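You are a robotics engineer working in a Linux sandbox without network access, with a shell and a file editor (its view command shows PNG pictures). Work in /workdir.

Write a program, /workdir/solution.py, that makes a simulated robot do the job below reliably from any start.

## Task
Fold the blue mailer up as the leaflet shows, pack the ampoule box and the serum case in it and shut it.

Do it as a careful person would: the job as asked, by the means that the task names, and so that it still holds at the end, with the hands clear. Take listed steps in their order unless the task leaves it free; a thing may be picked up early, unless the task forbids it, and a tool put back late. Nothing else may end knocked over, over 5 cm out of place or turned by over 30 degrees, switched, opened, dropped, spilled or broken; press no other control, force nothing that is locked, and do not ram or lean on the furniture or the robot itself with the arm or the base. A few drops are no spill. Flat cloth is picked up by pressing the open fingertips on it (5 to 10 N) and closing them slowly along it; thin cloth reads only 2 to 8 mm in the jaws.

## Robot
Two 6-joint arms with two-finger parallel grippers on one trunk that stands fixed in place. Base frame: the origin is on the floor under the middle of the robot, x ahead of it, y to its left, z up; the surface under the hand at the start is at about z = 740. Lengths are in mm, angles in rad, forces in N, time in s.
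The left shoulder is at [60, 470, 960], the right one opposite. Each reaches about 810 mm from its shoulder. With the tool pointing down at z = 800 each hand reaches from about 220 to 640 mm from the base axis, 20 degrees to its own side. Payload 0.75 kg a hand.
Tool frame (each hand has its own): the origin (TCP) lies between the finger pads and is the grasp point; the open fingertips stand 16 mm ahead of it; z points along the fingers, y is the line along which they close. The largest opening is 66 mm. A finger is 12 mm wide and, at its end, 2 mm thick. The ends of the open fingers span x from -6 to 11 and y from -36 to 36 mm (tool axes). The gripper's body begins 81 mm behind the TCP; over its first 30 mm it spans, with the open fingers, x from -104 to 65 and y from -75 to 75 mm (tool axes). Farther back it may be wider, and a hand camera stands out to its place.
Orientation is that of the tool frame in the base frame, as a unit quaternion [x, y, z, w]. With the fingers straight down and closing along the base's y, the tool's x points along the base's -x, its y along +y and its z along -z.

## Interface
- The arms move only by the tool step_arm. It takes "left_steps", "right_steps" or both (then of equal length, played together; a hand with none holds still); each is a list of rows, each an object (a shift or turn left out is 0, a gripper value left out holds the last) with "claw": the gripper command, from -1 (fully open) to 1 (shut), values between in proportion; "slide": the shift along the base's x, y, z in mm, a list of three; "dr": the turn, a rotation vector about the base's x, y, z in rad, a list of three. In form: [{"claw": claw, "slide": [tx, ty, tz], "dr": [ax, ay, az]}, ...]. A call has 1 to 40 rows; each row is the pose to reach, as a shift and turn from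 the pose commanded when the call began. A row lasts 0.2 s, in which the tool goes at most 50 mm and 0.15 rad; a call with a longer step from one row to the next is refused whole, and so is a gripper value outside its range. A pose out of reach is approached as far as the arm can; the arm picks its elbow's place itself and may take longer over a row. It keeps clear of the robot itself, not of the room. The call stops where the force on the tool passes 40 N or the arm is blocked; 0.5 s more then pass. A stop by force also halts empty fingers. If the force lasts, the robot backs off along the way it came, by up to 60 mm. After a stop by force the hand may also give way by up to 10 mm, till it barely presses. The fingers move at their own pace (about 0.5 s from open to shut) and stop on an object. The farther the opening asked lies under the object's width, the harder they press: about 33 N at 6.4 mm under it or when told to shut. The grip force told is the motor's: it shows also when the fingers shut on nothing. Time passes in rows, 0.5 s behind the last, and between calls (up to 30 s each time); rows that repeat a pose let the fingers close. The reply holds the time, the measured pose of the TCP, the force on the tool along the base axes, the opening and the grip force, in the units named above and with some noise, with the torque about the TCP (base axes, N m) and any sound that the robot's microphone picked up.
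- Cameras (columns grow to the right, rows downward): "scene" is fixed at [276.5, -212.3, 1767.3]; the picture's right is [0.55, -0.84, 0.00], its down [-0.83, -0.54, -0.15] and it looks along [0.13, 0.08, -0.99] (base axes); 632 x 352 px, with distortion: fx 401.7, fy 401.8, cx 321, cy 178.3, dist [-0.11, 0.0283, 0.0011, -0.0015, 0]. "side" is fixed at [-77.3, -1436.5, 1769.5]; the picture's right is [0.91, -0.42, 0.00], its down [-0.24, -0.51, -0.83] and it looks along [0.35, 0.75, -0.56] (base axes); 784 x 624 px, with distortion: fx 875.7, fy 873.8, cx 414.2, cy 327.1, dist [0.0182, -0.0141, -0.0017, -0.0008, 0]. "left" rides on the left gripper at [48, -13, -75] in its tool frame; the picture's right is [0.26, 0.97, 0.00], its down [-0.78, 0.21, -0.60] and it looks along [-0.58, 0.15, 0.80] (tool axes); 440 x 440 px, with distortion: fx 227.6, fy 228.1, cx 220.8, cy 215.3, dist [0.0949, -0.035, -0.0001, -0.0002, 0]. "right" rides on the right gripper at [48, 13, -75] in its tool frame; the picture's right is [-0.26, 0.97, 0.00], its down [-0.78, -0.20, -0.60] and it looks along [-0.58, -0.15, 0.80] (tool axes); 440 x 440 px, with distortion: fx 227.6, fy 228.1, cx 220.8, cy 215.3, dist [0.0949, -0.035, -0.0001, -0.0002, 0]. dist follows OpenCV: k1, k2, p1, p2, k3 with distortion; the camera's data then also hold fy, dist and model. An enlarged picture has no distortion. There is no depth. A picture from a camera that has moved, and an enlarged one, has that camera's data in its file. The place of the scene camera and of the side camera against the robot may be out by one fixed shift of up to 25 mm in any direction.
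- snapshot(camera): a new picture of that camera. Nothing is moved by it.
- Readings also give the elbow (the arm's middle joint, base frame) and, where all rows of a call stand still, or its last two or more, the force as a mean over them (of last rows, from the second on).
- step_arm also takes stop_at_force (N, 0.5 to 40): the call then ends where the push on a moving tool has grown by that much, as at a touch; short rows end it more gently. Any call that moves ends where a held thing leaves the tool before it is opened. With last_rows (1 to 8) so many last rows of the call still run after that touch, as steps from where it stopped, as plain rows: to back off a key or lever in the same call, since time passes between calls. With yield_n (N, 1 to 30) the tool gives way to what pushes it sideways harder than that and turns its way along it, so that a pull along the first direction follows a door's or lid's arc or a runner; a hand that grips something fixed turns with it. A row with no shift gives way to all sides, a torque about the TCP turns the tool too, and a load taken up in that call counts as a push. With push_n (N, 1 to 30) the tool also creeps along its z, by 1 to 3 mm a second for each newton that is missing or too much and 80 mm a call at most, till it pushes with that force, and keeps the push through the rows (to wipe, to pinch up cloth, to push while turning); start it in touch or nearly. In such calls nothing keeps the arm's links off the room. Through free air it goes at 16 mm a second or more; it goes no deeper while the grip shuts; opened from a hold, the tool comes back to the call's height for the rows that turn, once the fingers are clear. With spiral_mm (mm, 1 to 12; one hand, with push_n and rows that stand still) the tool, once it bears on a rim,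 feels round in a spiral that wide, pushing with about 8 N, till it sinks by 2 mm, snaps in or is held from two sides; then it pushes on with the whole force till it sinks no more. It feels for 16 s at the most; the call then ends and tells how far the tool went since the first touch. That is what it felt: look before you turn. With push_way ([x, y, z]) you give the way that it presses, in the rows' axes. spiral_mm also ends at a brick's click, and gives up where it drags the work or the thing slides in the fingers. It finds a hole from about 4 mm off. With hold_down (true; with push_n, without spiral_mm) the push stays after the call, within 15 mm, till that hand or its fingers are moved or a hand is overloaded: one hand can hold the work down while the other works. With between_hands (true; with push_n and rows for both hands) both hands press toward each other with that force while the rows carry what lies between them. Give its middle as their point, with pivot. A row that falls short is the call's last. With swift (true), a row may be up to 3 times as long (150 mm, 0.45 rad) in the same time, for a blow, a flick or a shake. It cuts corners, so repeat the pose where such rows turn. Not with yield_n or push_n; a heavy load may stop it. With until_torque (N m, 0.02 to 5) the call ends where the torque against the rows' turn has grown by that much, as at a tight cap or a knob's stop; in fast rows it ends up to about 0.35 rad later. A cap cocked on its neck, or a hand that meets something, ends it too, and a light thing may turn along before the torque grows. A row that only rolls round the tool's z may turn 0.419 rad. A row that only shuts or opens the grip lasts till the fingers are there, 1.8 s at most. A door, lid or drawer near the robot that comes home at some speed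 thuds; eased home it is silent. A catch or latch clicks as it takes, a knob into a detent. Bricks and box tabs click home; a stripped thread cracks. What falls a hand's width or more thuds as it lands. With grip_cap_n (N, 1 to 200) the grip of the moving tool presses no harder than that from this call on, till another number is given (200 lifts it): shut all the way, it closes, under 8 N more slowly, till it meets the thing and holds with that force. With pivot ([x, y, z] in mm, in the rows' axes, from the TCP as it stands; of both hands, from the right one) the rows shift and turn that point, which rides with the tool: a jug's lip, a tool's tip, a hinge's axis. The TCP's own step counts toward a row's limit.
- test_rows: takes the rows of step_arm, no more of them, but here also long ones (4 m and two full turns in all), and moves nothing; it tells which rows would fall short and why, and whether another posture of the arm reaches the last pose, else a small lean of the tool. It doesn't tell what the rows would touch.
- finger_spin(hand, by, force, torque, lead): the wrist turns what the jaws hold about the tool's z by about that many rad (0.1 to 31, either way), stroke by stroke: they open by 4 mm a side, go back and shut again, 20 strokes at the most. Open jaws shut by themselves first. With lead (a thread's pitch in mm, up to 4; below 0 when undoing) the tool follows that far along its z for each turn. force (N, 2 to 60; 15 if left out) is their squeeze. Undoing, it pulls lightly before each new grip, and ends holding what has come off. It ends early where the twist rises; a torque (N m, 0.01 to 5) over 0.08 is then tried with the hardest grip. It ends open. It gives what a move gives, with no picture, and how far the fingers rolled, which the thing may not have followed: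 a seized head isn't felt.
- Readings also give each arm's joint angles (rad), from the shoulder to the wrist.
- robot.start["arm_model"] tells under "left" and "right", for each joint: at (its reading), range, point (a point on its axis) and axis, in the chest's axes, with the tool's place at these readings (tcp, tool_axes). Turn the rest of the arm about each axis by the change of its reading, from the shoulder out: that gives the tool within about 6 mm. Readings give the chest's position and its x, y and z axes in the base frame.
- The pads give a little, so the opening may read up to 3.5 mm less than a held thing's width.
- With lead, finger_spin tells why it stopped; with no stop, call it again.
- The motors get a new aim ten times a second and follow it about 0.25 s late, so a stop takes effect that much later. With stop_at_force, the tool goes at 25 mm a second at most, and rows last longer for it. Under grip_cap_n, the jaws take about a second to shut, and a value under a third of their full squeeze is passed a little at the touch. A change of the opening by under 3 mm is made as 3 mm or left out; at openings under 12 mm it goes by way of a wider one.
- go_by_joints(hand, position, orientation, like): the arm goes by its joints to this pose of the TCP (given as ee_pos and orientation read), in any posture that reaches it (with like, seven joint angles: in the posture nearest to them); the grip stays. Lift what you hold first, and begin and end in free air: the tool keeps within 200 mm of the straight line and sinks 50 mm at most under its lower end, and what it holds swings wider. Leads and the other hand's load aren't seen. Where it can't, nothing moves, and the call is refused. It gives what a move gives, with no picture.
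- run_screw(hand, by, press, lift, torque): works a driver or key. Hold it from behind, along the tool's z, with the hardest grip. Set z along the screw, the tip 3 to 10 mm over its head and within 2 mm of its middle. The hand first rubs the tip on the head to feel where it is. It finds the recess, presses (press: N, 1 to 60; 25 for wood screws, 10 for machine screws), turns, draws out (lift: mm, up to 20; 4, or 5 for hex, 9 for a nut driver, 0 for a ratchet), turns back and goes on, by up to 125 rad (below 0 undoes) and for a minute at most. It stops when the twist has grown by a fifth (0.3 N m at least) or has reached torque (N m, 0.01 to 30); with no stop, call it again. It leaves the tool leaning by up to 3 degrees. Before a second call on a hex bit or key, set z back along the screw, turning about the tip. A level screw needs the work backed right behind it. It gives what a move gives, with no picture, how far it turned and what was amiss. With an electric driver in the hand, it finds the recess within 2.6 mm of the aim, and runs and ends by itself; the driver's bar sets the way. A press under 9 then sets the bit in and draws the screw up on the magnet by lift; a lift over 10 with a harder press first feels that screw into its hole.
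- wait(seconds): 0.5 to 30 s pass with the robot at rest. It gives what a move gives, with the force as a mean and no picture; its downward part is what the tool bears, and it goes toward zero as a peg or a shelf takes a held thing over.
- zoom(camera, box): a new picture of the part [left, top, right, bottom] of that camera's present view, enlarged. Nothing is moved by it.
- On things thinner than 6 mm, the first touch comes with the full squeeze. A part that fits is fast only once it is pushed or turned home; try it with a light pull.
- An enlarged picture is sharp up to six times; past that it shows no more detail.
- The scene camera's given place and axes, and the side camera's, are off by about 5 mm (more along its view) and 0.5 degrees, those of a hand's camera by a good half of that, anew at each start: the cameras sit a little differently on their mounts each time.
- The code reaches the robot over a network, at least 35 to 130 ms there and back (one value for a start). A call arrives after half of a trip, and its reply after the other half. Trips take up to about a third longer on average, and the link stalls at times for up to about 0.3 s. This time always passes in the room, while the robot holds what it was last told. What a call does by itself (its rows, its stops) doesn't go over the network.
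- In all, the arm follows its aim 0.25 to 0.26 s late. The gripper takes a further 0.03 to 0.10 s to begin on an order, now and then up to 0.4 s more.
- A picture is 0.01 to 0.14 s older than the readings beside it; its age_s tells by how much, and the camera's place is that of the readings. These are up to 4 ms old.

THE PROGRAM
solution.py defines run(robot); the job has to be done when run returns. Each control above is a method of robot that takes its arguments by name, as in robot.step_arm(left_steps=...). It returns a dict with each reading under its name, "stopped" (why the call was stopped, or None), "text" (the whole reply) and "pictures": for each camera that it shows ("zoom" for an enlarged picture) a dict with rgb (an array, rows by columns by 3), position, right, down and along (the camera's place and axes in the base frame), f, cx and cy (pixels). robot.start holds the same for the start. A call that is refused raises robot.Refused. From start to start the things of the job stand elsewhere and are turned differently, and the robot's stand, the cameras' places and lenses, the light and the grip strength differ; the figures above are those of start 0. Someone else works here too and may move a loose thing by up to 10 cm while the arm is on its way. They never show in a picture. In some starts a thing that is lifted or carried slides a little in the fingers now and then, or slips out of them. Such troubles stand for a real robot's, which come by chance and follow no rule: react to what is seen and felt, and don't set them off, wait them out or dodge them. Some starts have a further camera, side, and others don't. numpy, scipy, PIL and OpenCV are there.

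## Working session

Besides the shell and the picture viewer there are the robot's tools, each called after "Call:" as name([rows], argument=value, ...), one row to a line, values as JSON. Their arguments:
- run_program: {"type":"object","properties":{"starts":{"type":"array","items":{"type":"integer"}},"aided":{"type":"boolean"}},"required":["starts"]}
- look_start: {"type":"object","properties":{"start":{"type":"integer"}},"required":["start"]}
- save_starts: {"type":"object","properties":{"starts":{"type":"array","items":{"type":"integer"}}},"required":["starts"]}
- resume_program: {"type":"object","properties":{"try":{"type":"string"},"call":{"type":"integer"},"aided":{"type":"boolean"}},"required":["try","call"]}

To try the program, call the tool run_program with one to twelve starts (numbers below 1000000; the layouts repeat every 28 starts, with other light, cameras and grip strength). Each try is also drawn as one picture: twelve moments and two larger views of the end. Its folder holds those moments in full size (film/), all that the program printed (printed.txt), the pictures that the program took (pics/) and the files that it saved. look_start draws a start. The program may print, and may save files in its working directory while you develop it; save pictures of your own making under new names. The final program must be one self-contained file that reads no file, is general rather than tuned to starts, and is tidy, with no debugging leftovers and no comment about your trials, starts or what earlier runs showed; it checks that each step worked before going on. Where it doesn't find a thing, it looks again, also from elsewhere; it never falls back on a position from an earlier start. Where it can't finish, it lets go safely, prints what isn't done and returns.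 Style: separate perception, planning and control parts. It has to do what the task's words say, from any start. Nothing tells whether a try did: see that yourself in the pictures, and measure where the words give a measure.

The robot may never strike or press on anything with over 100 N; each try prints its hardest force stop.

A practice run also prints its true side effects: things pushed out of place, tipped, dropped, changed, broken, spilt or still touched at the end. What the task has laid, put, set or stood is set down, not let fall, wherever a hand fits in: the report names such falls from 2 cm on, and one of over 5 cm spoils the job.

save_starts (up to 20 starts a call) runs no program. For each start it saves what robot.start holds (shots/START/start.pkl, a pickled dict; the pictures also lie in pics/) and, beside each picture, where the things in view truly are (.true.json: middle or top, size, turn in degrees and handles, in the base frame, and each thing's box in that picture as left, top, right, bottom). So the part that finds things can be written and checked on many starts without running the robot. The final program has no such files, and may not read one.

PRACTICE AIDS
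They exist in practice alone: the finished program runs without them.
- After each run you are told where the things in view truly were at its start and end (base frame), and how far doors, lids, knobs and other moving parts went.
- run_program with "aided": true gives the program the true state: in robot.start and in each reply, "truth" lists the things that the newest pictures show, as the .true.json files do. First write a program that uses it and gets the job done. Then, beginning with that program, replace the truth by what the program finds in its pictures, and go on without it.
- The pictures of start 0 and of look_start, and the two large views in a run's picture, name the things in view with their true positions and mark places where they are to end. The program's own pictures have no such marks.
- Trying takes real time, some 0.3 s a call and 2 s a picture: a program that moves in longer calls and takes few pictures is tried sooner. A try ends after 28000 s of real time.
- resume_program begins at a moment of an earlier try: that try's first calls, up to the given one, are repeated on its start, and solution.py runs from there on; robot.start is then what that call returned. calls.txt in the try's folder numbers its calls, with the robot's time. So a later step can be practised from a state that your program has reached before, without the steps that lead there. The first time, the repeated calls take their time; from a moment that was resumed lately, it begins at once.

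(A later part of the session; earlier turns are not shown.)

View /workdir/tmp/leaf.png

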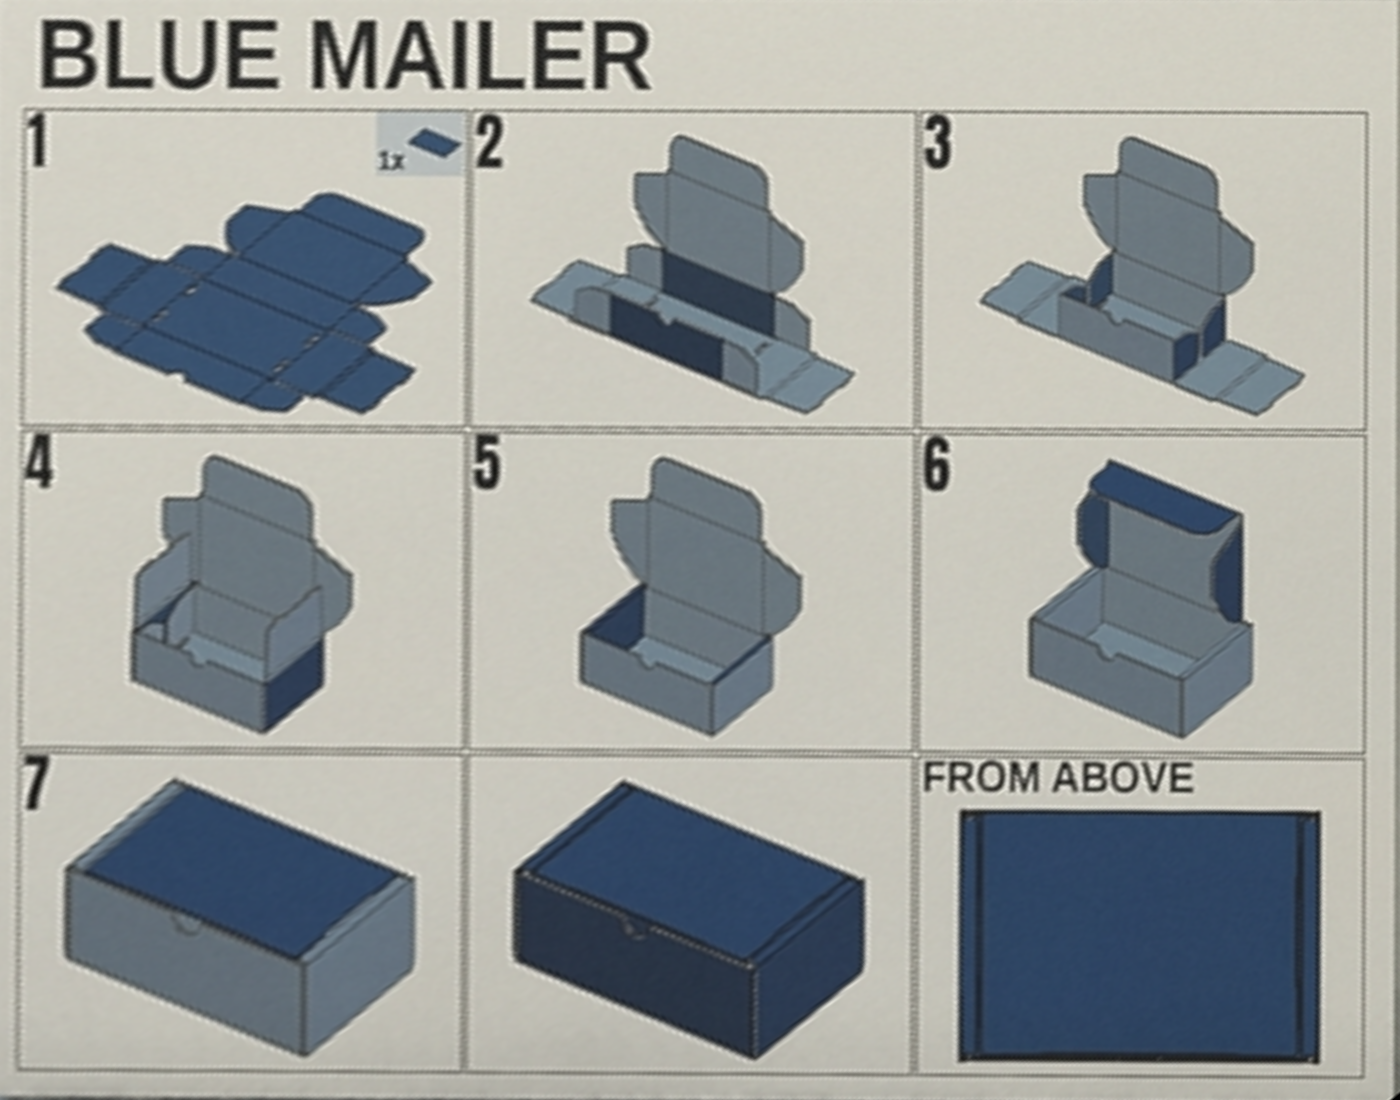

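View /workdir/tmp/all.png

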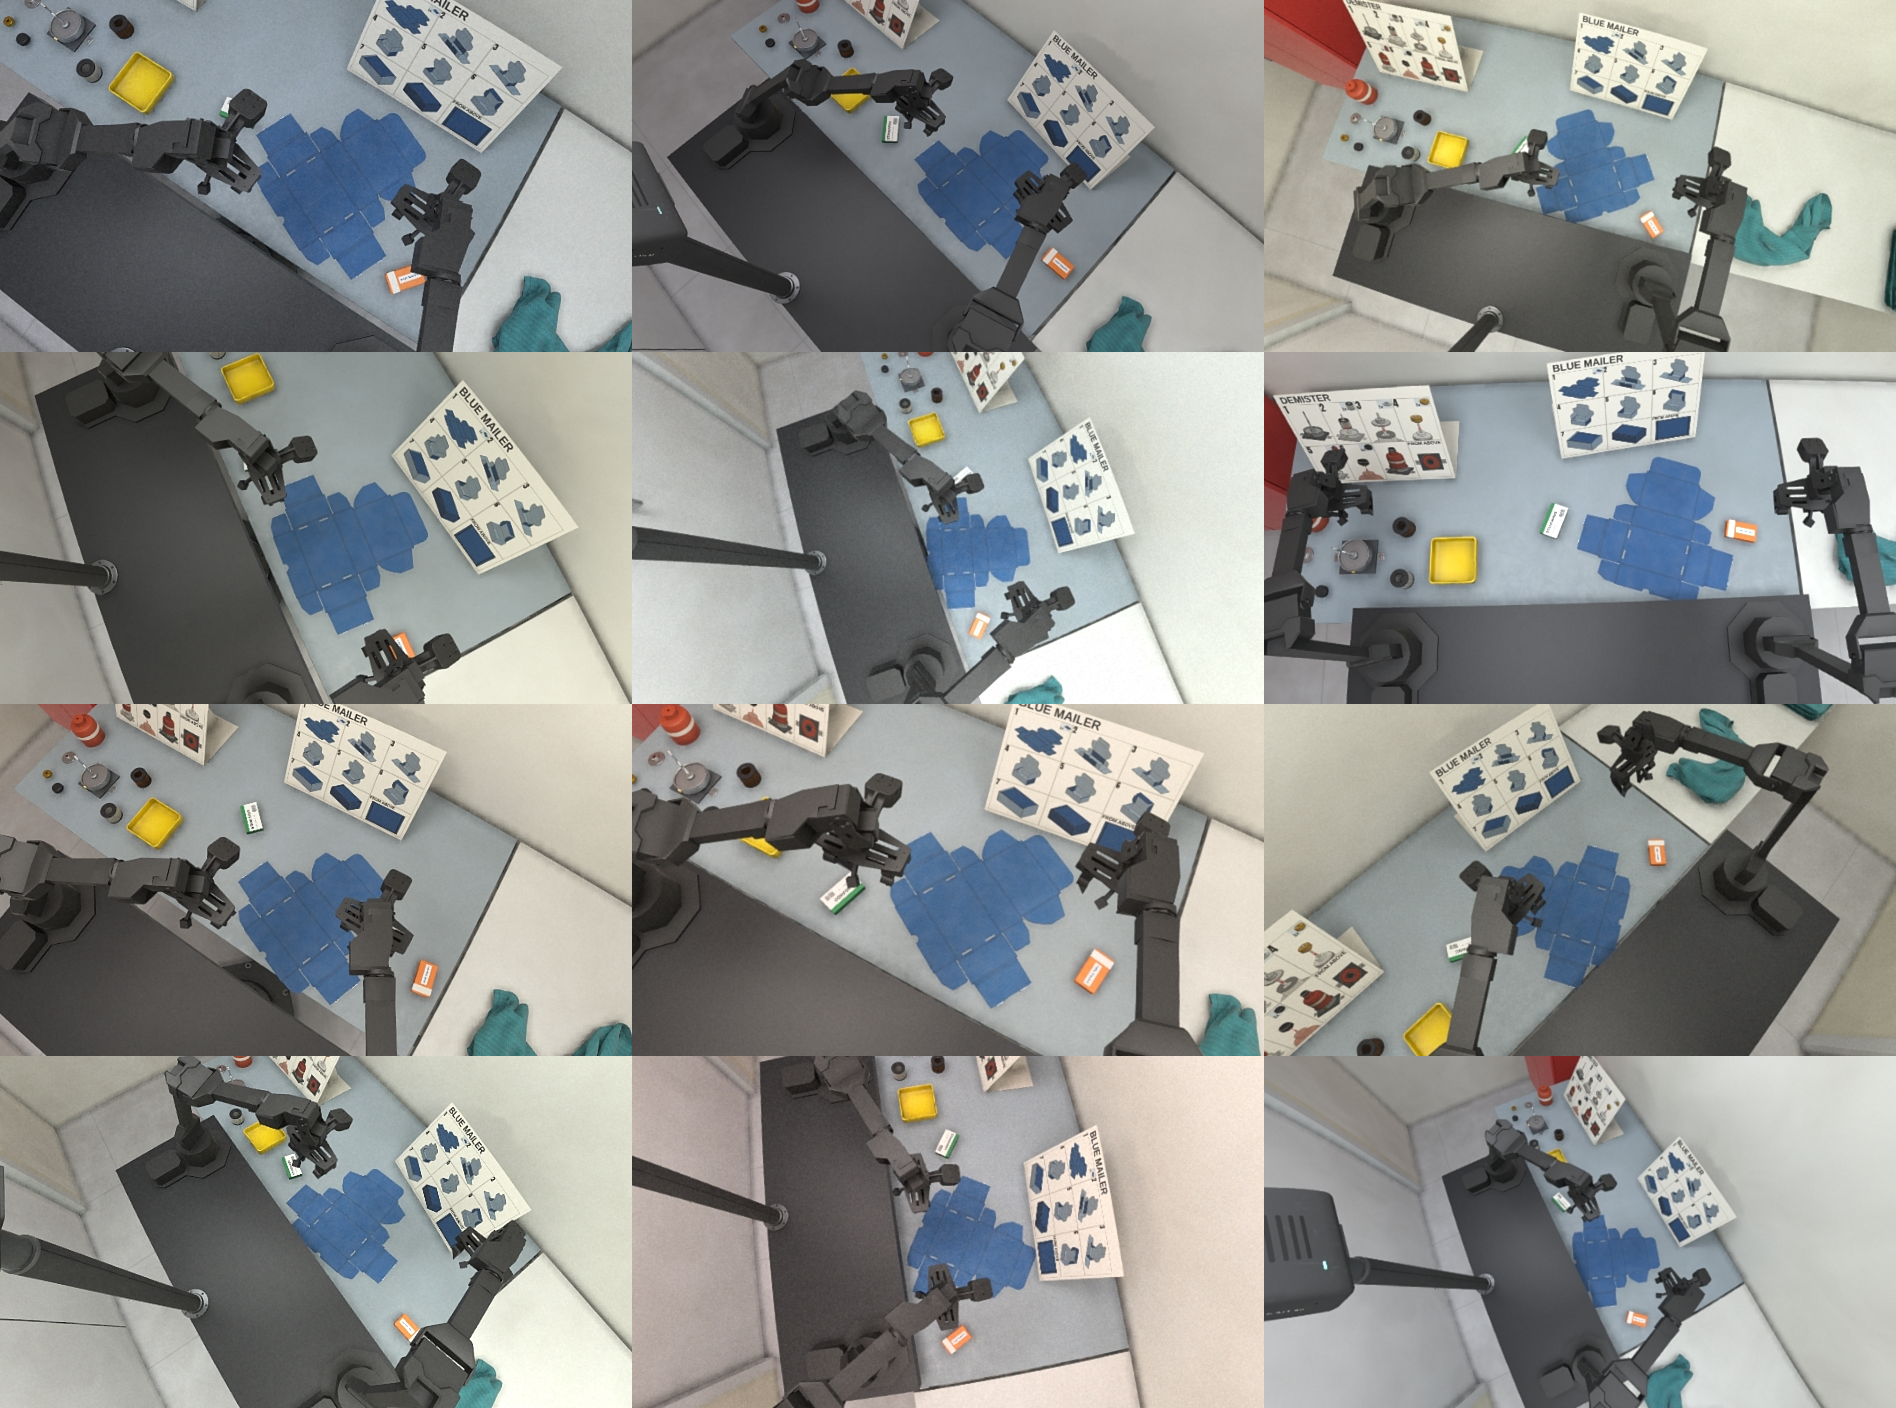

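```bash
cd /workdir; cat > solution.py <<'EOF'
import numpy as np, cv2, time
from scipy.spatial.transform import Rotation as Rot
def proj(c,p):
    d=np.array(p)-c['position']; return c['cx']+c['f']*d@c['right']/(d@c['along']), c['cy']+c['f']*d@c['down']/(d@c['along'])
def run(robot):
    s=robot.start
    print({k:v for k,v in s.items() if k not in('pictures','truth','arm_model')})
    r=robot.step_arm(right_steps=[{'slide':[0,0,0]}])
    print({k:v for k,v in r.items() if k not in('pictures','truth','arm_model')}); print(r['pictures'].keys(), len(r.get('truth',[])))
    # fingers level, seen from above
    n=12
    r=robot.step_arm(right_steps=[{'slide':[0,100*(i+1)/n,-60*(i+1)/n],'dr':[0,-1.57*(i+1)/n,0]} for i in range(n)])
    print(r['text'])
    c=s['pictures']['scene']
    def z(cam,r,w=60):
        c=s['pictures'][cam]
        R=Rot.from_quat(r['right_orientation']).as_matrix()
        u,v=proj(c,np.array(r['right_ee_pos'])-R[:,2]*50)
        h=w*c['rgb'].shape[0]/c['rgb'].shape[1]
        return robot.zoom(camera=cam,box=[int(u-w),int(v-h),int(u+w),int(v+h)])
    z('scene',r,80); z('side',r,90)
    r=robot.step_arm(right_steps=[{'claw':1}]*4)
    print(r['text'])
    q=z('scene',r,80); z('side',r,90)
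    print(len(q.get('truth',[])))
    r=robot.test_rows(right_steps=[{'slide':[500,0,0]}])
    print(r)
    r=robot.wait(seconds=0.5)
    print(r['text'], len(r.get('truth',[])))
EOF
```

```text
(no output)
```

Call:
run_program(starts=[0], aided=true)

```text
start 0: the program ran to its end; ended at 7 s after 9 calls; force stops 0; side effects: none; picture: runs/003_start0/film.png
truly, at the start (base frame, mm): blue mailer middle [371.0, -151.0, 741.0], turned -114.0 degrees; ampoule box middle [436.0, 139.0, 749.0], turned 101.0 degrees; blue mailer inside top [374.0, -153.0, 743.0], turned -114.0 degrees; serum case middle [310.0, -441.0, 749.0], turned 141.0 degrees; blue mailer right back ear middle [405.0, -293.0, 741.0], turned to 0.0 degrees (shut 90.0, open 0.0); blue mailer right lid wing middle [492.0, -318.0, 741.0], turned to 0.0 degrees (shut 90.0, open 0.0); blue mailer right inner wall middle [294.0, -326.0, 741.0], turned to 0.0 degrees (shut 90.0, open 0.0); blue mailer right wall top middle [307.0, -296.0, 741.0], turned to 0.0 degrees (shut 90.0, open 0.0); blue mailer right outer wall middle [321.0, -265.0, 741.0], turned to -0.0 degrees (shut 90.0, open 0.0); blue mailer back wall middle [453.0, -187.0, 741.0], turned to -0.0 degrees (shut 90.0, open 0.0); blue mailer lid middle [533.0, -222.0, 741.0], turned to -0.0 degrees (shut 90.0, open 0.0); blue mailer left front ear middle [336.0, -9.0, 741.0], turned to -0.0 degrees (shut 90.0, open 0.0); blue mailer right front ear middle [243.0, -222.0, 741.0], turned to -0.0 degrees (shut 90.0, open 0.0); blue mailer front wall middle [289.0, -115.0, 741.0], turned to 0.0 degrees (shut 90.0, open 0.0); blue mailer tuck flap middle [610.0, -256.0, 741.0], turned to -0.0 degrees (shut 90.0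, open 0.0); blue mailer left outer wall middle [420.0, -37.0, 741.0], turned to -0.0 degrees (shut 90.0, open 0.0)
truly, at the end (base frame, mm): blue mailer middle [371.0, -151.0, 741.0], turned -114.0 degrees; ampoule box middle [436.0, 139.0, 749.0], turned 101.0 degrees; blue mailer inside top [374.0, -153.0, 743.0], turned -114.0 degrees; serum case middle [310.0, -441.0, 749.0], turned 141.0 degrees; blue mailer right back ear middle [405.0, -293.0, 741.0], turned to 0.0 degrees (shut 90.0, open 0.0); blue mailer back wall middle [453.0, -187.0, 741.0], turned to -0.0 degrees (shut 90.0, open 0.0); blue mailer right outer wall middle [321.0, -265.0, 741.0], turned to -0.0 degrees (shut 90.0, open 0.0); blue mailer right lid wing middle [492.0, -318.0, 741.0], turned to 0.0 degrees (shut 90.0, open 0.0); blue mailer right wall top middle [307.0, -296.0, 741.0], turned to 0.0 degrees (shut 90.0, open 0.0); blue mailer lid middle [533.0, -222.0, 741.0], turned to -0.0 degrees (shut 90.0, open 0.0); blue mailer right inner wall middle [294.0, -326.0, 741.0], turned to 0.0 degrees (shut 90.0, open 0.0); blue mailer right front ear middle [243.0, -222.0, 741.0], turned to -0.0 degrees (shut 90.0, open 0.0); blue mailer front wall middle [289.0, -115.0, 741.0], turned to 0.0 degrees (shut 90.0, open 0.0); blue mailer left back ear middle [498.0, -80.0, 741.0], turned to 0.0 degrees (shut 90.0, open 0.0); blue mailer tuck flap middle [610.0, -256.0, 741.0], turned to -0.0 degrees (shut 90.0, open 0.0); blue mailer left lid wing middle [576.0, -127.0, 741.0], turned to 0.0 degrees (shut 90.0, open 0.0)
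truly, parts that move: blue mailer right back ear turns from 90 (shut) to 0 (open) degrees: 0 at the start, 0 to 0 on the way, 0 at the end; blue mailer right lid wing turns from 90 (shut) to 0 (open) degrees: 0 at the start, 0 to 0 on the way, 0 at the end; blue mailer right inner wall turns from 90 (shut) to 0 (open) degrees: 0 at the start, 0 to 0 on the way, 0 at the end; blue mailer right wall top turns from 90 (shut) to 0 (open) degrees: 0 at the start, 0 to 0 on the way, 0 at the end; blue mailer right outer wall turns from 90 (shut) to 0 (open) degrees: -0 at the start, -0 to -0 on the way, -0 at the end; blue mailer back wall turns from 90 (shut) to 0 (open) degrees: -0 at the start, -0 to -0 on the way, -0 at the end; blue mailer lid turns from 90 (shut) to 0 (open) degrees: -0 at the start, -0 to -0 on the way, -0 at the end; blue mailer left front ear turns from 90 (shut) to 0 (open) degrees: -0 at the start, -0 to -0 on the way, -0 at the end
]}, {'name': 'blue mailer right wall top', 'centre': [307.0, -296.0, 741.0], 'moves': 'turns', 'axis': [-0.92, 0.4, 0.0], 'pivot': [309.0, -293.0, 741.0], 'now': 0.0, 'shut_open': [90.0, 0.0]}, {'name': 'blue mailer lid', 'centre': [533.0, -222.0, 741.0], 'moves': 'turns', 'axis': [-0.4, -0.92, 0.0], 'pivot': [481.0, -199.0, 741.0], 'now': -0.0, 'shut_open': [90.0, 0.0]}, {'name': 'blue mailer right inner wall', 'centre': [294.0, -326.0, 741.0], 'handles': [[285.0, -347.0, 741.0]], 'moves': 'turns', 'axis': [-0.92, 0.4, 0.0], 'pivot': [306.0, -299.0, 741.0], 'now': 0.0, 'shut_open': [90.0, 0.0]}, {'name': 'blue mailer right front ear', 'centre': [243.0, -222.0, 741.0], 'handles': [[239.0, -243.0, 741.0]], 'moves': 'turns', 'axis': [-0.92, 0.4, 0.0], 'pivot': [252.0, -197.0, 741.0], 'now': -0.0, 'shut_open': [90.0, 0.0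]}, {'name': 'blue mailer front wall', 'centre': [289.0, -115.0, 741.0], 'moves': 'turns', 'axis': [0.4, 0.92, 0.0], 'pivot': [316.0, -128.0, 741.0], 'now': 0.0, 'shut_open': [90.0, 0.0]}, {'name': 'blue mailer left back ear', 'centre': [498.0, -80.0, 741.0], 'handles': [[503.0, -59.0, 741.0]], 'moves': 'turns', 'axis': [0.92, -0.4, 0.0], 'pivot': [489.0, -105.0, 741.0], 'now': 0.0, 'shut_open': [90.0, 0.0]}, {'name': 'blue mailer tuck flap', 'centre': [610.0, -256.0, 741.0], 'handles': [[628.0, -263.0, 741.0]], 'moves': 'turns', 'axis': [-0.4, -0.92, 0.0], 'pivot': [586.0, -245.0, 741.0], 'now': -0.0, 'shut_open': [90.0, 0.0]}, {'name': 'blue mailer left lid wing', 'centre': [576.0, -127.0, 741.0], 'handles': [[596.0, -112.0, 741.0]], 'moves': 'turns', 'axis': [0.92, -0.4, 0.0], 'pivot': [564.0, -146.0, 741.0], 'now': 0.0, 'shut_open': [90.0, 0.0]}], 'pictures': {}}
time: 6.9
left_ee_pos: [290.3, -4.5, 1044.6]
left_orientation: [0.001, 1.0, 0.008, -0.003]
left_wrist_force: [2.6, -4.6, 2.5]
left_mean force: [2.37, -4.48, 2.74]
left_ft_torque: [0.09, 0.12, -0.04]
left_opening: 65.9
left_finger_force: 0.0
left_joint angles: [1.119, 0.773, 0.0, 0.419, 0.0, 1.967, 1.117]
left_elbow: [170.0, 243.1, 1133.1]
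right_ee_pos: [405.7, -260.3, 914.7]
right_orientation: [-0.003, 0.707, -0.004, 0.707]
right_wrist_force: [-0.9, -3.6, 4.5]
right_mean force: [-0.99, -3.24, 4.31]
right_ft_torque: [0.0, 0.15, 0.08]
right_opening: 0.0
right_finger_force: 26.2
right_joint angles: [0.963, 0.442, 0.0, 2.452, -2.161, 1.429, 2.925]
right_elbow: [164.0, -320.1, 1206.1]
chest position: [0.1, -0.2, 960.0]
chest axes: [[1.0, 0.0, 0.0], [0.0, 1.0, 0.0], [0.0, 0.0, 1.0]] 16
```

```bash
cd /workdir; cut -c1-900 runs/003_start0/printed.txt | head -60; ls runs/003_start0/pics | grep png; cat runs/003_start0/calls.txt; python3 - <<'EOF'
import cv2,glob,numpy as np
fs=sorted(glob.glob('runs/003_start0/pics/*zoom.png'))
ims=[cv2.imread(f) for f in fs]
ims=[cv2.resize(i,(784,int(784*i.shape[0]/i.shape[1]))) for i in ims]
a=np.vstack([ims[0],ims[1]]);b=np.vstack([ims[2],ims[3]])
h=min(len(a),len(b))
cv2.imwrite('tmp/a.png',np.hstack([a[:h],b[:h]]))
EOF
```

```text
{'stopped': None, 'text': 'time: 0.0\nleft_ee_pos: [290.3, -4.6, 1044.4]\nleft_orientation: [0.001, 1.0, 0.007, -0.003]\nleft_wrist_force: [0.6, -1.6, 1.4]\nleft_ft_torque: [0.06, 0.0, 0.02]\nleft_opening: 65.9\nleft_finger_force: 0.2\nleft_joint angles: [1.119, 0.773, 0.0, 0.417, 0.0, 1.967, 1.117]\nleft_elbow: [170.0, 243.1, 1133.1]\nright_ee_pos: [405.2, -357.9, 971.4]\nright_orientation: [-0.001, 1.0, -0.002, -0.004]\nright_wrist_force: [0.6, 0.8, -1.1]\nright_ft_torque: [-0.02, 0.01, 0.0]\nright_opening: 65.9\nright_finger_force: 0.2\nright_joint angles: [0.314, 0.059, 0.0, 1.798, 0.0, 1.293, 0.311]\nright_elbow: [133.0, -446.0, 1256.1]\nchest position: [0.1, -0.2, 960.0]\nchest axes: [[1.0, 0.0, 0.0], [0.0, 1.0, 0.0], [0.0, 0.0, 1.0]]', 'time': 0.0, 'left_ee_pos': [290.3, -4.6, 1044.4], 'left_orientation': [0.001, 1.0, 0.007, -0.003], 'left_wrist_force':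 [0.6, -1.6, 1.4], 'left_ft_
{'stopped': None, 'text': "time: 0.8\nleft_ee_pos: [290.4, -4.3, 1045.4]\nleft_orientation: [0.001, 1.0, 0.007, -0.003]\nleft_wrist_force: [2.8, -5.9, 4.4]\nleft_mean force: [-2.62, 4.79, -2.96]\nleft_ft_torque: [0.15, 0.13, -0.02]\nleft_opening: 65.9\nleft_finger_force: 0.1\nleft_joint angles: [1.119, 0.773, 0.0, 0.415, 0.0, 1.969, 1.117]\nleft_elbow: [170.0, 243.1, 1133.1]\nright_ee_pos: [405.2, -358.0, 971.3]\nright_orientation: [-0.002, 1.0, -0.002, -0.004]\nright_wrist_force: [0.6, -0.9, -0.3]\nright_mean force: [0.05, -0.69, 0.56]\nright_ft_torque: [-0.01, 0.1, -0.03]\nright_opening: 65.9\nright_finger_force: 0.1\nright_joint angles: [0.314, 0.059, 0.0, 1.798, -0.003, 1.293, 0.312]\nright_elbow: [133.0, -446.0, 1256.1]\nright joints allow a turn about the tool's z of: [2.618, -3.316]\nchest position: [0.1, -0.2, 960.0]\nchest axes: [[1.0, 0.0, 0.0], [0.0, 1.0, 0.0], [0.0, 0.0, 1.0]
dict_keys([]) 16
time: 3.8
left_ee_pos: [290.4, -4.4, 1044.9]
left_orientation: [0.001, 1.0, 0.008, -0.003]
left_wrist_force: [2.7, -6.7, 3.5]
left_ft_torque: [0.16, 0.11, -0.02]
left_opening: 65.9
left_finger_force: 0.1
left_joint angles: [1.119, 0.773, 0.0, 0.417, 0.0, 1.969, 1.117]
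left_elbow: [170.0, 243.1, 1133.1]
right_ee_pos: [405.6, -262.2, 914.8]
right_orientation: [-0.004, 0.711, -0.005, 0.704]
right_wrist_force: [-1.5, -3.3, 4.2]
right_ft_torque: [-0.02, 0.08, -0.04]
right_opening: 65.9
right_finger_force: 0.0
right_joint angles: [0.958, 0.433, 0.0, 2.459, -2.166, 1.419, 2.923]
right_elbow: [163.0, -322.9, 1206.9]
right joints allow a turn about the tool's z of: [0.0, -5.934]
chest position: [0.1, -0.2, 960.0]
chest axes: [[1.0, 0.0, 0.0], [0.0, 1.0, 0.0], [0.0, 0.0, 1.0]]
time: 5.7
left_ee_pos: [290.3, -4.5, 1044.7]
left_orientation: [0.001, 1.0, 0.008, -0.003]
left_wrist_force: [2.9, -5.0, 1.9]
left_mean force: [2.59, -4.91, 2.9]
left_ft_torque: [0.14, 0.12, -0.01]
left_opening: 65.9
left_finger_force: 0.0
left_joint angles: [1.119, 0.773, 0.0, 0.417, 0.0, 1.967, 1.117]
left_elbow: [170.0, 243.1, 1133.1]
right_ee_pos: [405.6, -260.5, 914.6]
right_orientation: [-0.003, 0.707, -0.005, 0.707]
right_wrist_force: [-1.2, -3.1, 4.1]
right_mean force: [-1.35, -3.42, 4.62]
right_ft_torque: [0.01, 0.17, 0.09]
right_opening: 0.0
right_finger_force: 26.1
right_joint angles: [0.963, 0.442, 0.0, 2.452, -2.161, 1.429, 2.925]
right_elbow: [164.0, -320.1, 1206.1]
right joints allow a turn about the tool's z of: [0.0, -5.934]
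chest position: [0.1, -0.2, 960.0]
chest axes: [[1.0, 0.0, 0.0], [0.0, 1.0, 0.0], [0.0, 0.0, 1.0]]
16
{'stopped': None, 'text': 'right hand would fall short: row 1 (row 1: joint 2 at its end (1 is at the shoulder); short by 99.0 mm and 0.0 rad; no clear posture reaches the last pose from here)', 'right hand would fall short': 'row 1 (row 1: joint 2 at its end (1 is at the shoulder); short by 99.0 mm and 0.0 rad; no clear posture reaches the last pose from here)', 'truth': [{'name': 'blue mailer', 'centre': [371.0, -151.0, 741.0], 'size': [186.0, 118.0, 3.0], 'yaw': -114.0, 'tilt': 0, 'foot_top_z': [740.0, 743.0]}, {'name': 'ampoule box', 'centre': [436.0, 139.0, 749.0], 'size': [95.0, 52.0, 18.0], 'yaw': 101.0, 'tilt': 0, 'foot_top_z': [740.0, 758.0]}, {'name': 'blue mailer inside', 'top': [374.0, -153.0, 743.0], 'size': [142.0, 91.0], 'yaw': -114.0}, {'name': 'serum case', 'centre': [310.0, -441.0, 749.0], 'size': [91.0, 51.0, 18.0], 'yaw': 141.0, 'tilt': 0, 'foot_top_z': [740.0, 758.0]
time: 6.9
left_ee_pos: [290.3, -4.5, 1044.6]
left_orientation: [0.001, 1.0, 0.008, -0.003]
left_wrist_force: [2.6, -4.6, 2.5]
left_mean force: [2.37, -4.48, 2.74]
left_ft_torque: [0.09, 0.12, -0.04]
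left_opening: 65.9
left_finger_force: 0.0
left_joint angles: [1.119, 0.773, 0.0, 0.419, 0.0, 1.967, 1.117]
left_elbow: [170.0, 243.1, 1133.1]
right_ee_pos: [405.7, -260.3, 914.7]
right_orientation: [-0.003, 0.707, -0.004, 0.707]
right_wrist_force: [-0.9, -3.6, 4.5]
000_left.png
000_right.png
000_scene.png
000_side.png
003_zoom.png
004_zoom.png
007_zoom.png
008_zoom.png
1 0.8 s step_arm
2 3.8 s step_arm
3 3.8 s zoom
4 3.9 s zoom
5 5.7 s step_arm
6 5.7 s zoom
7 5.8 s zoom
8 5.9 s test_rows
9 6.9 s wait
```

View /workdir/tmp/a.png

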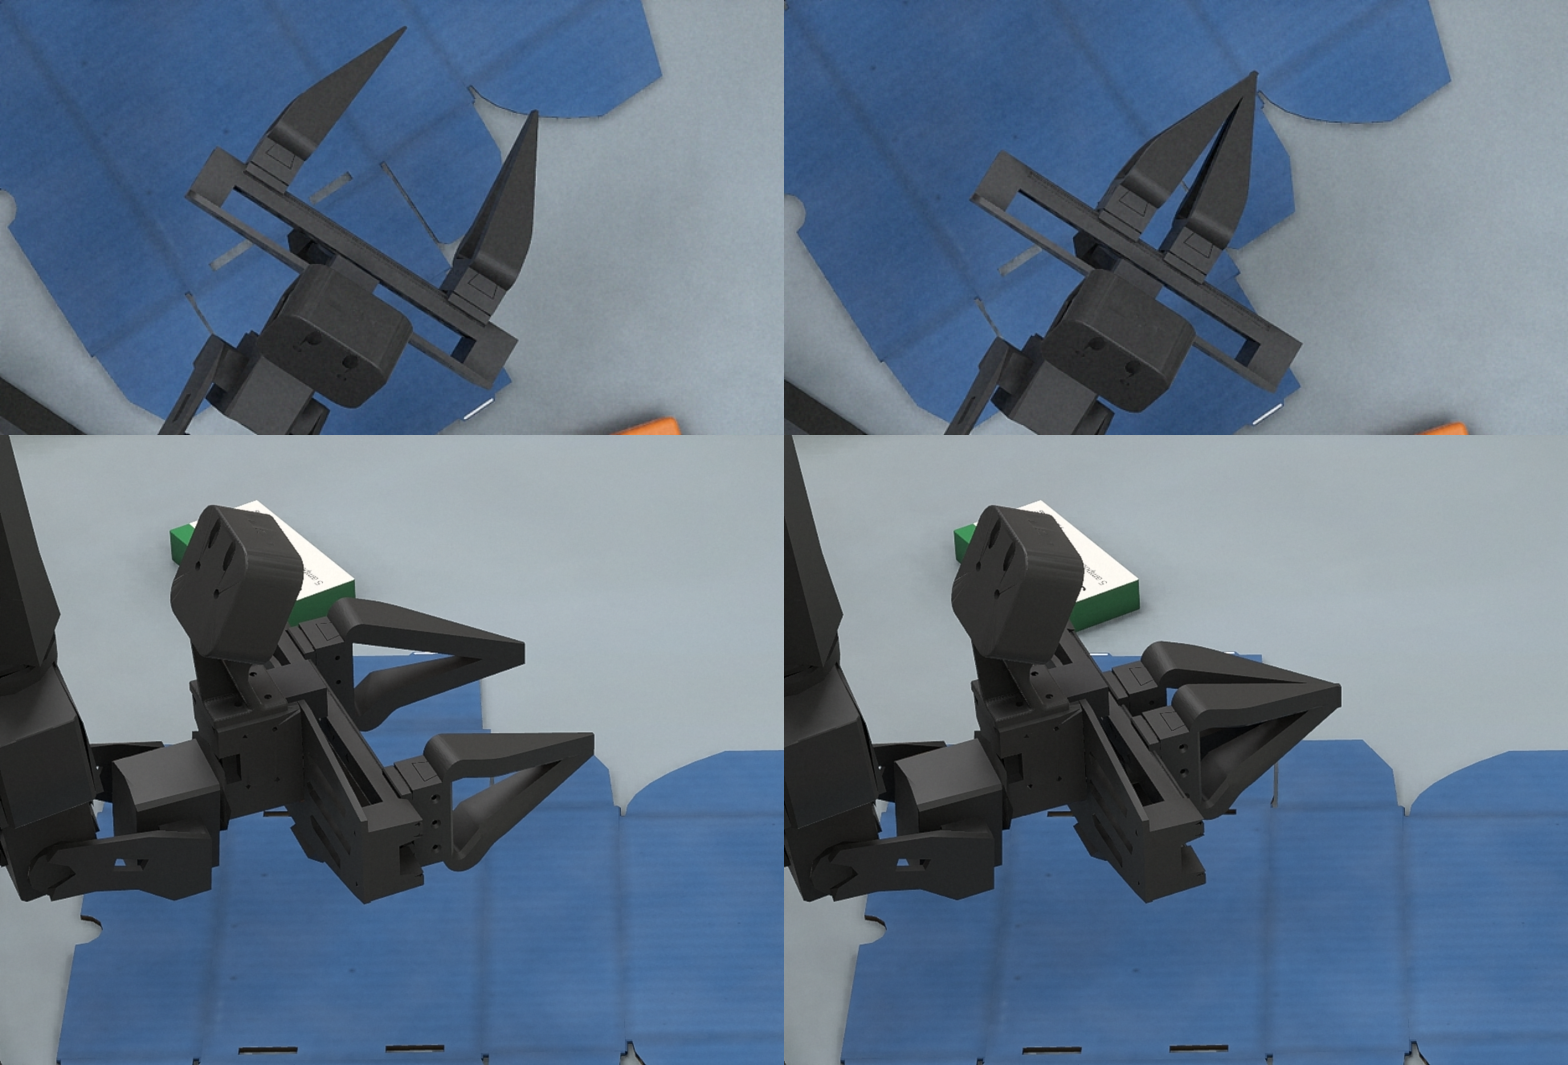

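```bash
cd /workdir; mkdir -p dev; cat > dev/base.py <<'EOF'
import math
import numpy as np
import cv2
from scipy.spatial.transform import Rotation as Rot
from scipy.optimize import least_squares

HANDS = ('left', 'right')
SIDE = {'left': 1.0, 'right': -1.0}
UP = np.array([0.0, 0.0, 1.0])
DOWN_R = np.diag([-1.0, 1.0, -1.0])
rad, deg = math.radians, math.degrees


def unit(v):
    v = np.asarray(v, float)
    return v / np.linalg.norm(v)


def rot(axis, angle):
    return Rot.from_rotvec(unit(axis) * angle).as_matrix()


def rotvec(R):
    return Rot.from_matrix(R).as_rotvec()


def frame(R=None, p=None):
    T = np.eye(4)
    if R is not None:
        T[:3, :3] = R
    if p is not None:
        T[:3, 3] = p
    return T


def inv(T):
    return frame(T[:3, :3].T, -T[:3, :3].T @ T[:3, 3])


def apply(T, pts):
    return np.asarray(pts, float) @ T[:3, :3].T + T[:3, 3]


def shifted(T, d):
    return frame(T[:3, :3], T[:3, 3] + np.asarray(d, float))


def turn_about(point, axis, angle):
    R = rot(axis, angle)
    point = np.asarray(point, float)
    return frame(R, point - R @ point)


def blend(A, B, t):
    R = Rot.from_rotvec(rotvec(B[:3, :3] @ A[:3, :3].T) * t).as_matrix() @ A[:3, :3]
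    return frame(R, A[:3, 3] + t * (B[:3, 3] - A[:3, 3]))


def gap(A, B):
    return np.linalg.norm(A[:3, 3] - B[:3, 3]), np.linalg.norm(rotvec(A[:3, :3] @ B[:3, :3].T))


def axes(z, y):
    """Tool rotation with the fingers along z, closing as nearly as possible along y."""
    z = unit(z)
    x = unit(np.cross(y, z))
    return np.column_stack([x, np.cross(z, x), z])


def wrap(a):
    return (a + math.pi) % (2 * math.pi) - math.pi


class Kinematics:
    """Closed-form model of one arm: yaw, two pitches and a spherical wrist."""
    LOW = np.array([-3.054, -1.815, 0.035, -3.054, -1.832, -3.054])
    HIGH = np.array([3.054, 1.221, 3.106, 3.054, 2.199, 3.054])
    TO_TOOL = np.array([[0.0, 0, 1], [0, 1, 0], [-1, 0, 0]])

    def __init__(self, hand, shoulder=None):
        self.sign = np.array([-SIDE[hand], 1, 1, -SIDE[hand], 1, -SIDE[hand]])
        self.shoulder = np.array([60.0, 470.0 * SIDE[hand], 960.0]) if shoulder is None else np.array(shoulder)
        self.upper, self.bend, self.fore, self.tool = math.hypot(60, 300), math.atan2(60, 300), 300.0, 199.7

    def links(self, q):
        a = q * self.sign
        R1 = rot(UP, a[0])
        elbow = self.shoulder + R1 @ rot([0, 1, 0], a[1] + self.bend) @ [0, 0, self.upper]
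        R3 = R1 @ rot([0, 1, 0], a[1] + a[2] - math.pi / 2)
        wrist = elbow + R3[:, 0] * self.fore
        R = R3 @ rot([1, 0, 0], a[3]) @ rot([0, 1, 0], a[4]) @ rot([1, 0, 0], a[5]) @ self.TO_TOOL
        return elbow, wrist, frame(R, wrist + R[:, 2] * self.tool)

    def forward(self, q):
        return self.links(q)[2]

    def solutions(self, T):
        w = T[:3, 3] - T[:3, 2] * self.tool - self.shoulder
        r, d = math.hypot(w[0], w[1]), np.linalg.norm(w)
        if d >= self.upper + self.fore - 0.5 or d < 60:
            return []
        lift = math.acos((self.upper ** 2 + d * d - self.fore ** 2) / (2 * self.upper * d))
        knee = math.acos((self.upper ** 2 + self.fore ** 2 - d * d) / (2 * self.upper * self.fore))
        a0 = math.atan2(w[1], w[0])
        a1 = math.atan2(r, w[2]) - lift - self.bend
        a2 = math.pi - knee + self.bend
        M = (rot(UP, a0) @ rot([0, 1, 0], a1 + a2 - math.pi / 2)).T @ T[:3, :3] @ self.TO_TOOL.T
        out = []
        for s in (1, -1):
            a4 = s * math.acos(np.clip(M[0, 0], -1, 1))
            a3 = math.atan2(s * M[1, 0], -s * M[2, 0])
            a5 = math.atan2(s * M[0, 1], s * M[0, 2])
            out.append(np.array([a0, a1, a2, a3, a4, a5]) * self.sign)
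        return out

    def margin(self, q):
        return float(np.min(np.minimum(q - self.LOW, self.HIGH - q)))

    def follow(self, q, poses):
        """Joint path along the poses from q; None where it leaves the reach or jumps."""
        out = []
        for T in poses:
            found = [q + wrap(s - q) for s in self.solutions(T)]
            if not found:
                return None
            q = min(found, key=lambda s: np.abs(s - q).sum())
            out.append(q)
        return np.array(out)
EOF
cat > dev/rig.py <<'EOF'


class Camera:
    def __init__(self, pic):
        self.rgb = pic['rgb']
        self.T = frame(Rot.from_matrix(np.column_stack([pic['right'], pic['down'], pic['along']])).as_matrix(), pic['position'])
        self.K = np.array([[pic['f'], 0, pic['cx']], [0, pic.get('fy', pic['f']), pic['cy']], [0, 0, 1.0]])
        self.dist = np.array(pic.get('dist', np.zeros(5)), float)

    def project(self, pts):
        c = apply(inv(self.T), np.atleast_2d(pts))
        return self.pixels(c)

    def pixels(self, c):
        z = np.maximum(c[:, 2], 1e-3)
        x, y = c[:, 0] / z, c[:, 1] / z
        k1, k2, p1, p2, k3 = self.dist
        r2 = np.minimum(x * x + y * y, 2.2)
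        g = 1 + r2 * (k1 + r2 * (k2 + r2 * k3))
        u = x * g + 2 * p1 * x * y + p2 * (r2 + 2 * x * x)
        v = y * g + p1 * (r2 + 2 * y * y) + 2 * p2 * x * y
        return np.column_stack([self.K[0, 0] * u + self.K[0, 2], self.K[1, 1] * v + self.K[1, 2]])

    def rays(self, px):
        n = cv2.undistortPoints(np.asarray(px, float).reshape(-1, 1, 2), self.K, self.dist).reshape(-1, 2)
        return np.column_stack([n, np.ones(len(n))]) @ self.T[:3, :3].T

    def on_plane(self, px, z):
        d = self.rays(px)
        return self.T[:3, 3] + d * ((z - self.T[2, 3]) / d[:, 2])[:, None]


class Rig:
    def __init__(self, robot):
        self.robot = robot
        self.now = robot.start
        self.kin = {h: Kinematics(h) for h in HANDS}
        self.cmd = {h: self.pose(h) for h in HANDS}
        self.views = {k: Camera(v) for k, v in robot.start['pictures'].items()}

    def pose(self, h):
        return frame(Rot.from_quat(self.now[h + '_orientation']).as_matrix(), self.now[h + '_ee_pos'])

    def joints(self, h):
        return np.delete(np.array(self.now[h + '_joint angles']), 2)

    def force(self, h):
        return np.array(self.now.get(h + '_mean force', self.now[h + '_wrist_force']))

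    def play(self, paths, **opts):
        """paths: hand -> list of (pose, claw or None)."""
        n = max(len(p) for p in paths.values())
        paths = {h: p + [p[-1]] * (n - len(p)) for h, p in paths.items()}
        for i in range(0, n, 40):
            args = {}
            for h, p in paths.items():
                rows = []
                for T, claw in p[i:i + 40]:
                    row = {'slide': (T[:3, 3] - self.cmd[h][:3, 3]).tolist(), 'dr': rotvec(T[:3, :3] @ self.cmd[h][:3, :3].T).tolist()}
                    if claw is not None:
                        row['claw'] = float(claw)
                    rows.append(row)
                args[h + '_steps'] = rows
            self.now = self.robot.step_arm(**args, **opts)
            for h, p in paths.items():
                self.cmd[h] = self.pose(h) if self.now['stopped'] else p[i:i + 40][-1][0]
            if self.now['stopped']:
                return self.now['stopped']

    def line(self, A, B, step=30.0, turn=0.12):
        d, a = gap(A, B)
        n = max(1, math.ceil(d / step), math.ceil(a / turn))
        return [blend(A, B, (i + 1) / n) for i in range(n)]

    def path(self, h, poses, step=30.0, turn=0.12, claw=None):
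        out, A = [], self.cmd[h]
        for B in poses:
            out += self.line(A, B, step, turn)
            A = B
        return [(T, claw) for T in out]

    def move(self, h, poses, step=30.0, turn=0.12, claw=None, hold=0, **opts):
        p = self.path(h, poses if isinstance(poses, list) else [poses], step, turn, claw)
        return self.play({h: p + [p[-1]] * hold}, **opts)

    def jump(self, h, T, q=None):
        args = {} if q is None else {'like': np.insert(q, 2, 0.0).tolist()}
        self.now = self.robot.go_by_joints(hand=h, position=T[:3, 3].tolist(), orientation=Rot.from_matrix(T[:3, :3]).as_quat().tolist(), **args)
        self.cmd[h] = T

    def snap(self, name):
        self.now = dict(self.now, **{k: v for k, v in (r := self.robot.snapshot(camera=name)).items() if k != 'pictures'})
        return Camera(r['pictures'][name])

    def zoom(self, name, pts, pad=0):
        cam = self.views[name]
        px = cam.project(pts)
        H, W = cam.rgb.shape[:2]
        lo, hi = px.min(0) - pad, px.max(0) + pad
        box = [int(max(0, lo[0])), int(max(0, lo[1])), int(min(W, hi[0] + 1)), int(min(H, hi[1] + 1))]
        r = self.robot.zoom(camera=name, box=box)
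        if 'truth' in r:
            self.now = dict(self.now, truth=r['truth'])
        return Camera(r['pictures']['zoom'])
EOF
cat > dev/dbg.py <<'EOF'

import pickle
np.set_printoptions(precision=1, suppress=True, linewidth=200)
TRUTH = {}
def truth(rig):
    for t in rig.now.get('truth', []):
        TRUTH[t['name'].replace('blue mailer ', '')] = t
    return TRUTH
def true_frame(rig):
    t = truth(rig)['blue mailer']
    return frame(rot(UP, rad(t['yaw'])), [t['centre'][0], t['centre'][1], 740.0])
def short(n):
    return ''.join(w[0] for w in n.split()).upper()
def state(rig, tag=''):
    truth(rig)
    th = {t['name'].replace('blue mailer ', ''): t for t in rig.now.get('truth', [])}
    s = ' '.join('%s=%d' % (short(n), t['now']) for n, t in sorted(th.items()) if 'now' in t and abs(t['now']) >= 1)
    m = th.get('blue mailer')
    print('[%s] t=%.0f' % (tag, rig.now['time']), (m['centre'], m['yaw'], m['tilt']) if m else '', s)
def arm(rig, h, tag=''):
    T = rig.pose(h)
    print('  %s %s p' % (tag, h), T[:3, 3], 'err', T[:3, 3] - rig.cmd[h][:3, 3], 'rot', np.degrees(rotvec(T[:3, :3] @ rig.cmd[h][:3, :3].T)), 'F', rig.force(h), 'op', rig.now[h + '_opening'], rig.now['stopped'] or '', extra(rig.now))
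def extra(r):
    keep = [l for l in r['text'].split('\n') if not any(l.startswith(k) for k in ('time', 'left_', 'right_', 'chest', 'left joints', 'right joints'))]
    return ' | '.join(keep)
def dump(name, obj):
    pickle.dump(obj, open(name + '.pkl', 'wb'))
def camdict(c):
    return dict(rgb=c.rgb, T=c.T, K=c.K, dist=c.dist)
EOF
cat > dev/mk.sh <<'EOF'
#!/bin/bash
cd /workdir/dev; cat "$@" > ../solution.py; python3 -m py_compile ../solution.py
EOF
chmod +x dev/mk.sh
cat > dev/e1.py <<'EOF'

def run(robot):
    rig = Rig(robot)
    M = true_frame(rig)
    for h in HANDS:
        print(h, gap(rig.kin[h].forward(rig.joints(h)), rig.pose(h)), [np.round(s-rig.joints(h),3).tolist() for s in rig.kin[h].solutions(rig.pose(h))])
    park = {h: frame(DOWN_R, [330, 330 if h == 'left' else -560, 1000]) for h in HANDS}
    rig.play({h: rig.path(h, [park[h]], 45) for h in HANDS})
    for h in HANDS: arm(rig, h)
    cams = []
    for c in [(0, 80, 270), (150, 0, 100), (-150, 0, 100), (80, -70, 80), (-80, -70, 80), (80, 120, 90), (-80, 120, 90), (60, 230, 90), (-60, 230, 90)]:
        pts = apply(M, [[c[0] + a * c[2] * .72, c[1] + b * c[2] * .72, 3] for a in (-1, 1) for b in (-1, 1)])
        cams.append(camdict(rig.zoom('scene', pts)))
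    state(rig)
    dump('flat', dict(cams=cams, M=M, truth=TRUTH))
    out = []
    for p, R in [([-20, 0, 120], DOWN_R), ([-20, 0, 50], DOWN_R), ([60, 0, 50], DOWN_R), ([0, 0, 60], rot(UP, 0.9) @ DOWN_R), ([100, 0, 60], rot([1, 0, 0], .6) @ rot(UP, 1.57) @ DOWN_R),([100, 0, 60], rot([1, 0, 0], .6) @ DOWN_R)]:
        h = 'right'
        rig.move(h, frame(R, apply(M, p)), 45, .14, hold=2)
        arm(rig, h)
        c = rig.snap(h)
        s = rig.zoom('side', rig.pose(h)[:3, 3], 66)
        out.append(dict(cam=camdict(c), side=camdict(s), pose=rig.pose(h), q=rig.joints(h)))
    dump('hand', out)
EOF
dev/mk.sh base.py rig.py dbg.py e1.py
```

```text
  File "../solution.py", line 220
    self.now = dict(self.now, **{k: v for k, v in (r := self.robot.snapshot(camera=name)).items() if k != 'pictures'})
                                                   ^^^^^^^^^^^^^^^^^^^^^^^^^^^^^^^^^^^^^
SyntaxError: assignment expression cannot be used in a comprehension iterable expression
```

Call:
run_program(starts=[0], aided=true)

```text
start 0: the program crashed; ended at 0 s after 0 calls; force stops 0; side effects: none; picture: runs/004_start0/film.png
truly, at the start (base frame, mm): blue mailer middle [371.0, -151.0, 741.0], turned -114.0 degrees; ampoule box middle [436.0, 139.0, 749.0], turned 101.0 degrees; blue mailer inside top [374.0, -153.0, 743.0], turned -114.0 degrees; serum case middle [310.0, -441.0, 749.0], turned 141.0 degrees; blue mailer right back ear middle [405.0, -293.0, 741.0], turned to 0.0 degrees (shut 90.0, open 0.0); blue mailer right lid wing middle [492.0, -318.0, 741.0], turned to 0.0 degrees (shut 90.0, open 0.0); blue mailer right inner wall middle [294.0, -326.0, 741.0], turned to 0.0 degrees (shut 90.0, open 0.0); blue mailer right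 wall top middle [307.0, -296.0, 741.0], turned to 0.0 degrees (shut 90.0, open 0.0); blue mailer right outer wall middle [321.0, -265.0, 741.0], turned to -0.0 degrees (shut 90.0, open 0.0); blue mailer back wall middle [453.0, -187.0, 741.0], turned to -0.0 degrees (shut 90.0, open 0.0); blue mailer lid middle [533.0, -222.0, 741.0], turned to -0.0 degrees (shut 90.0, open 0.0); blue mailer left front ear middle [336.0, -9.0, 741.0], turned to -0.0 degrees (shut 90.0, open 0.0); blue mailer right front ear middle [243.0, -222.0, 741.0], turned to -0.0 degrees (shut 90.0, open 0.0); blue mailer front wall middle [289.0, -115.0, 741.0], turned to 0.0 degrees (shut 90.0, open 0.0); blue mailer tuck flap middle [610.0, -256.0, 741.0], turned to -0.0 degrees (shut 90.0, open 0.0); blue mailer left outer wall middle [420.0, -37.0, 741.0], turned to -0.0 degrees (shut 90.0, open 0.0)
truly, at the end (base frame, mm): blue mailer middle [371.0, -151.0, 741.0], turned -114.0 degrees; ampoule box middle [436.0, 139.0, 749.0], turned 101.0 degrees; blue mailer inside top [374.0, -153.0, 743.0], turned -114.0 degrees; serum case middle [310.0, -441.0, 749.0], turned 141.0 degrees; blue mailer right back ear middle [405.0, -293.0, 741.0], turned to 0.0 degrees (shut 90.0, open 0.0); blue mailer right lid wing middle [492.0, -318.0, 741.0], turned to 0.0 degrees (shut 90.0, open 0.0); blue mailer right inner wall middle [294.0, -326.0, 741.0], turned to 0.0 degrees (shut 90.0, open 0.0); blue mailer right wall top middle [307.0, -296.0, 741.0], turned to 0.0 degrees (shut 90.0, open 0.0); blue mailer right outer wall middle [321.0, -265.0, 741.0], turned to -0.0 degrees (shut 90.0, open 0.0); blue mailer back wall middle [453.0, -187.0, 741.0], turned to -0.0 degrees (shut 90.0, open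 0.0); blue mailer lid middle [533.0, -222.0, 741.0], turned to -0.0 degrees (shut 90.0, open 0.0); blue mailer left front ear middle [336.0, -9.0, 741.0], turned to -0.0 degrees (shut 90.0, open 0.0); blue mailer right front ear middle [243.0, -222.0, 741.0], turned to -0.0 degrees (shut 90.0, open 0.0); blue mailer front wall middle [289.0, -115.0, 741.0], turned to 0.0 degrees (shut 90.0, open 0.0); blue mailer tuck flap middle [610.0, -256.0, 741.0], turned to -0.0 degrees (shut 90.0, open 0.0); blue mailer left outer wall middle [420.0, -37.0, 741.0], turned to -0.0 degrees (shut 90.0, open 0.0)
truly, parts that move: blue mailer right back ear turns from 90 (shut) to 0 (open) degrees: 0 at the start, 0 to 0 on the way, 0 at the end; blue mailer right lid wing turns from 90 (shut) to 0 (open) degrees: 0 at the start, 0 to 0 on the way, 0 at the end; blue mailer right inner wall turns from 90 (shut) to 0 (open) degrees: 0 at the start, 0 to 0 on the way, 0 at the end; blue mailer right wall top turns from 90 (shut) to 0 (open) degrees: 0 at the start, 0 to 0 on the way, 0 at the end; blue mailer right outer wall turns from 90 (shut) to 0 (open) degrees: -0 at the start, -0 to -0 on the way, -0 at the end; blue mailer back wall turns from 90 (shut) to 0 (open) degrees: -0 at the start, -0 to -0 on the way, -0 at the end; blue mailer lid turns from 90 (shut) to 0 (open) degrees: -0 at the start, -0 to -0 on the way, -0 at the end; blue mailer left front ear turns from 90 (shut) to 0 (open) degrees: -0 at the start, -0 to -0 on the way, -0 at the end
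Traceback (most recent call last):
  File "solution.py", line 220
    self.now = dict(self.now, **{k: v for k, v in (r := self.robot.snapshot(camera=name)).items() if k != 'pictures'})
                                                   ^^^^^^^^^^^^^^^^^^^^^^^^^^^^^^^^^^^^^
SyntaxError: assignment expression cannot be used in a comprehension iterable expression
```

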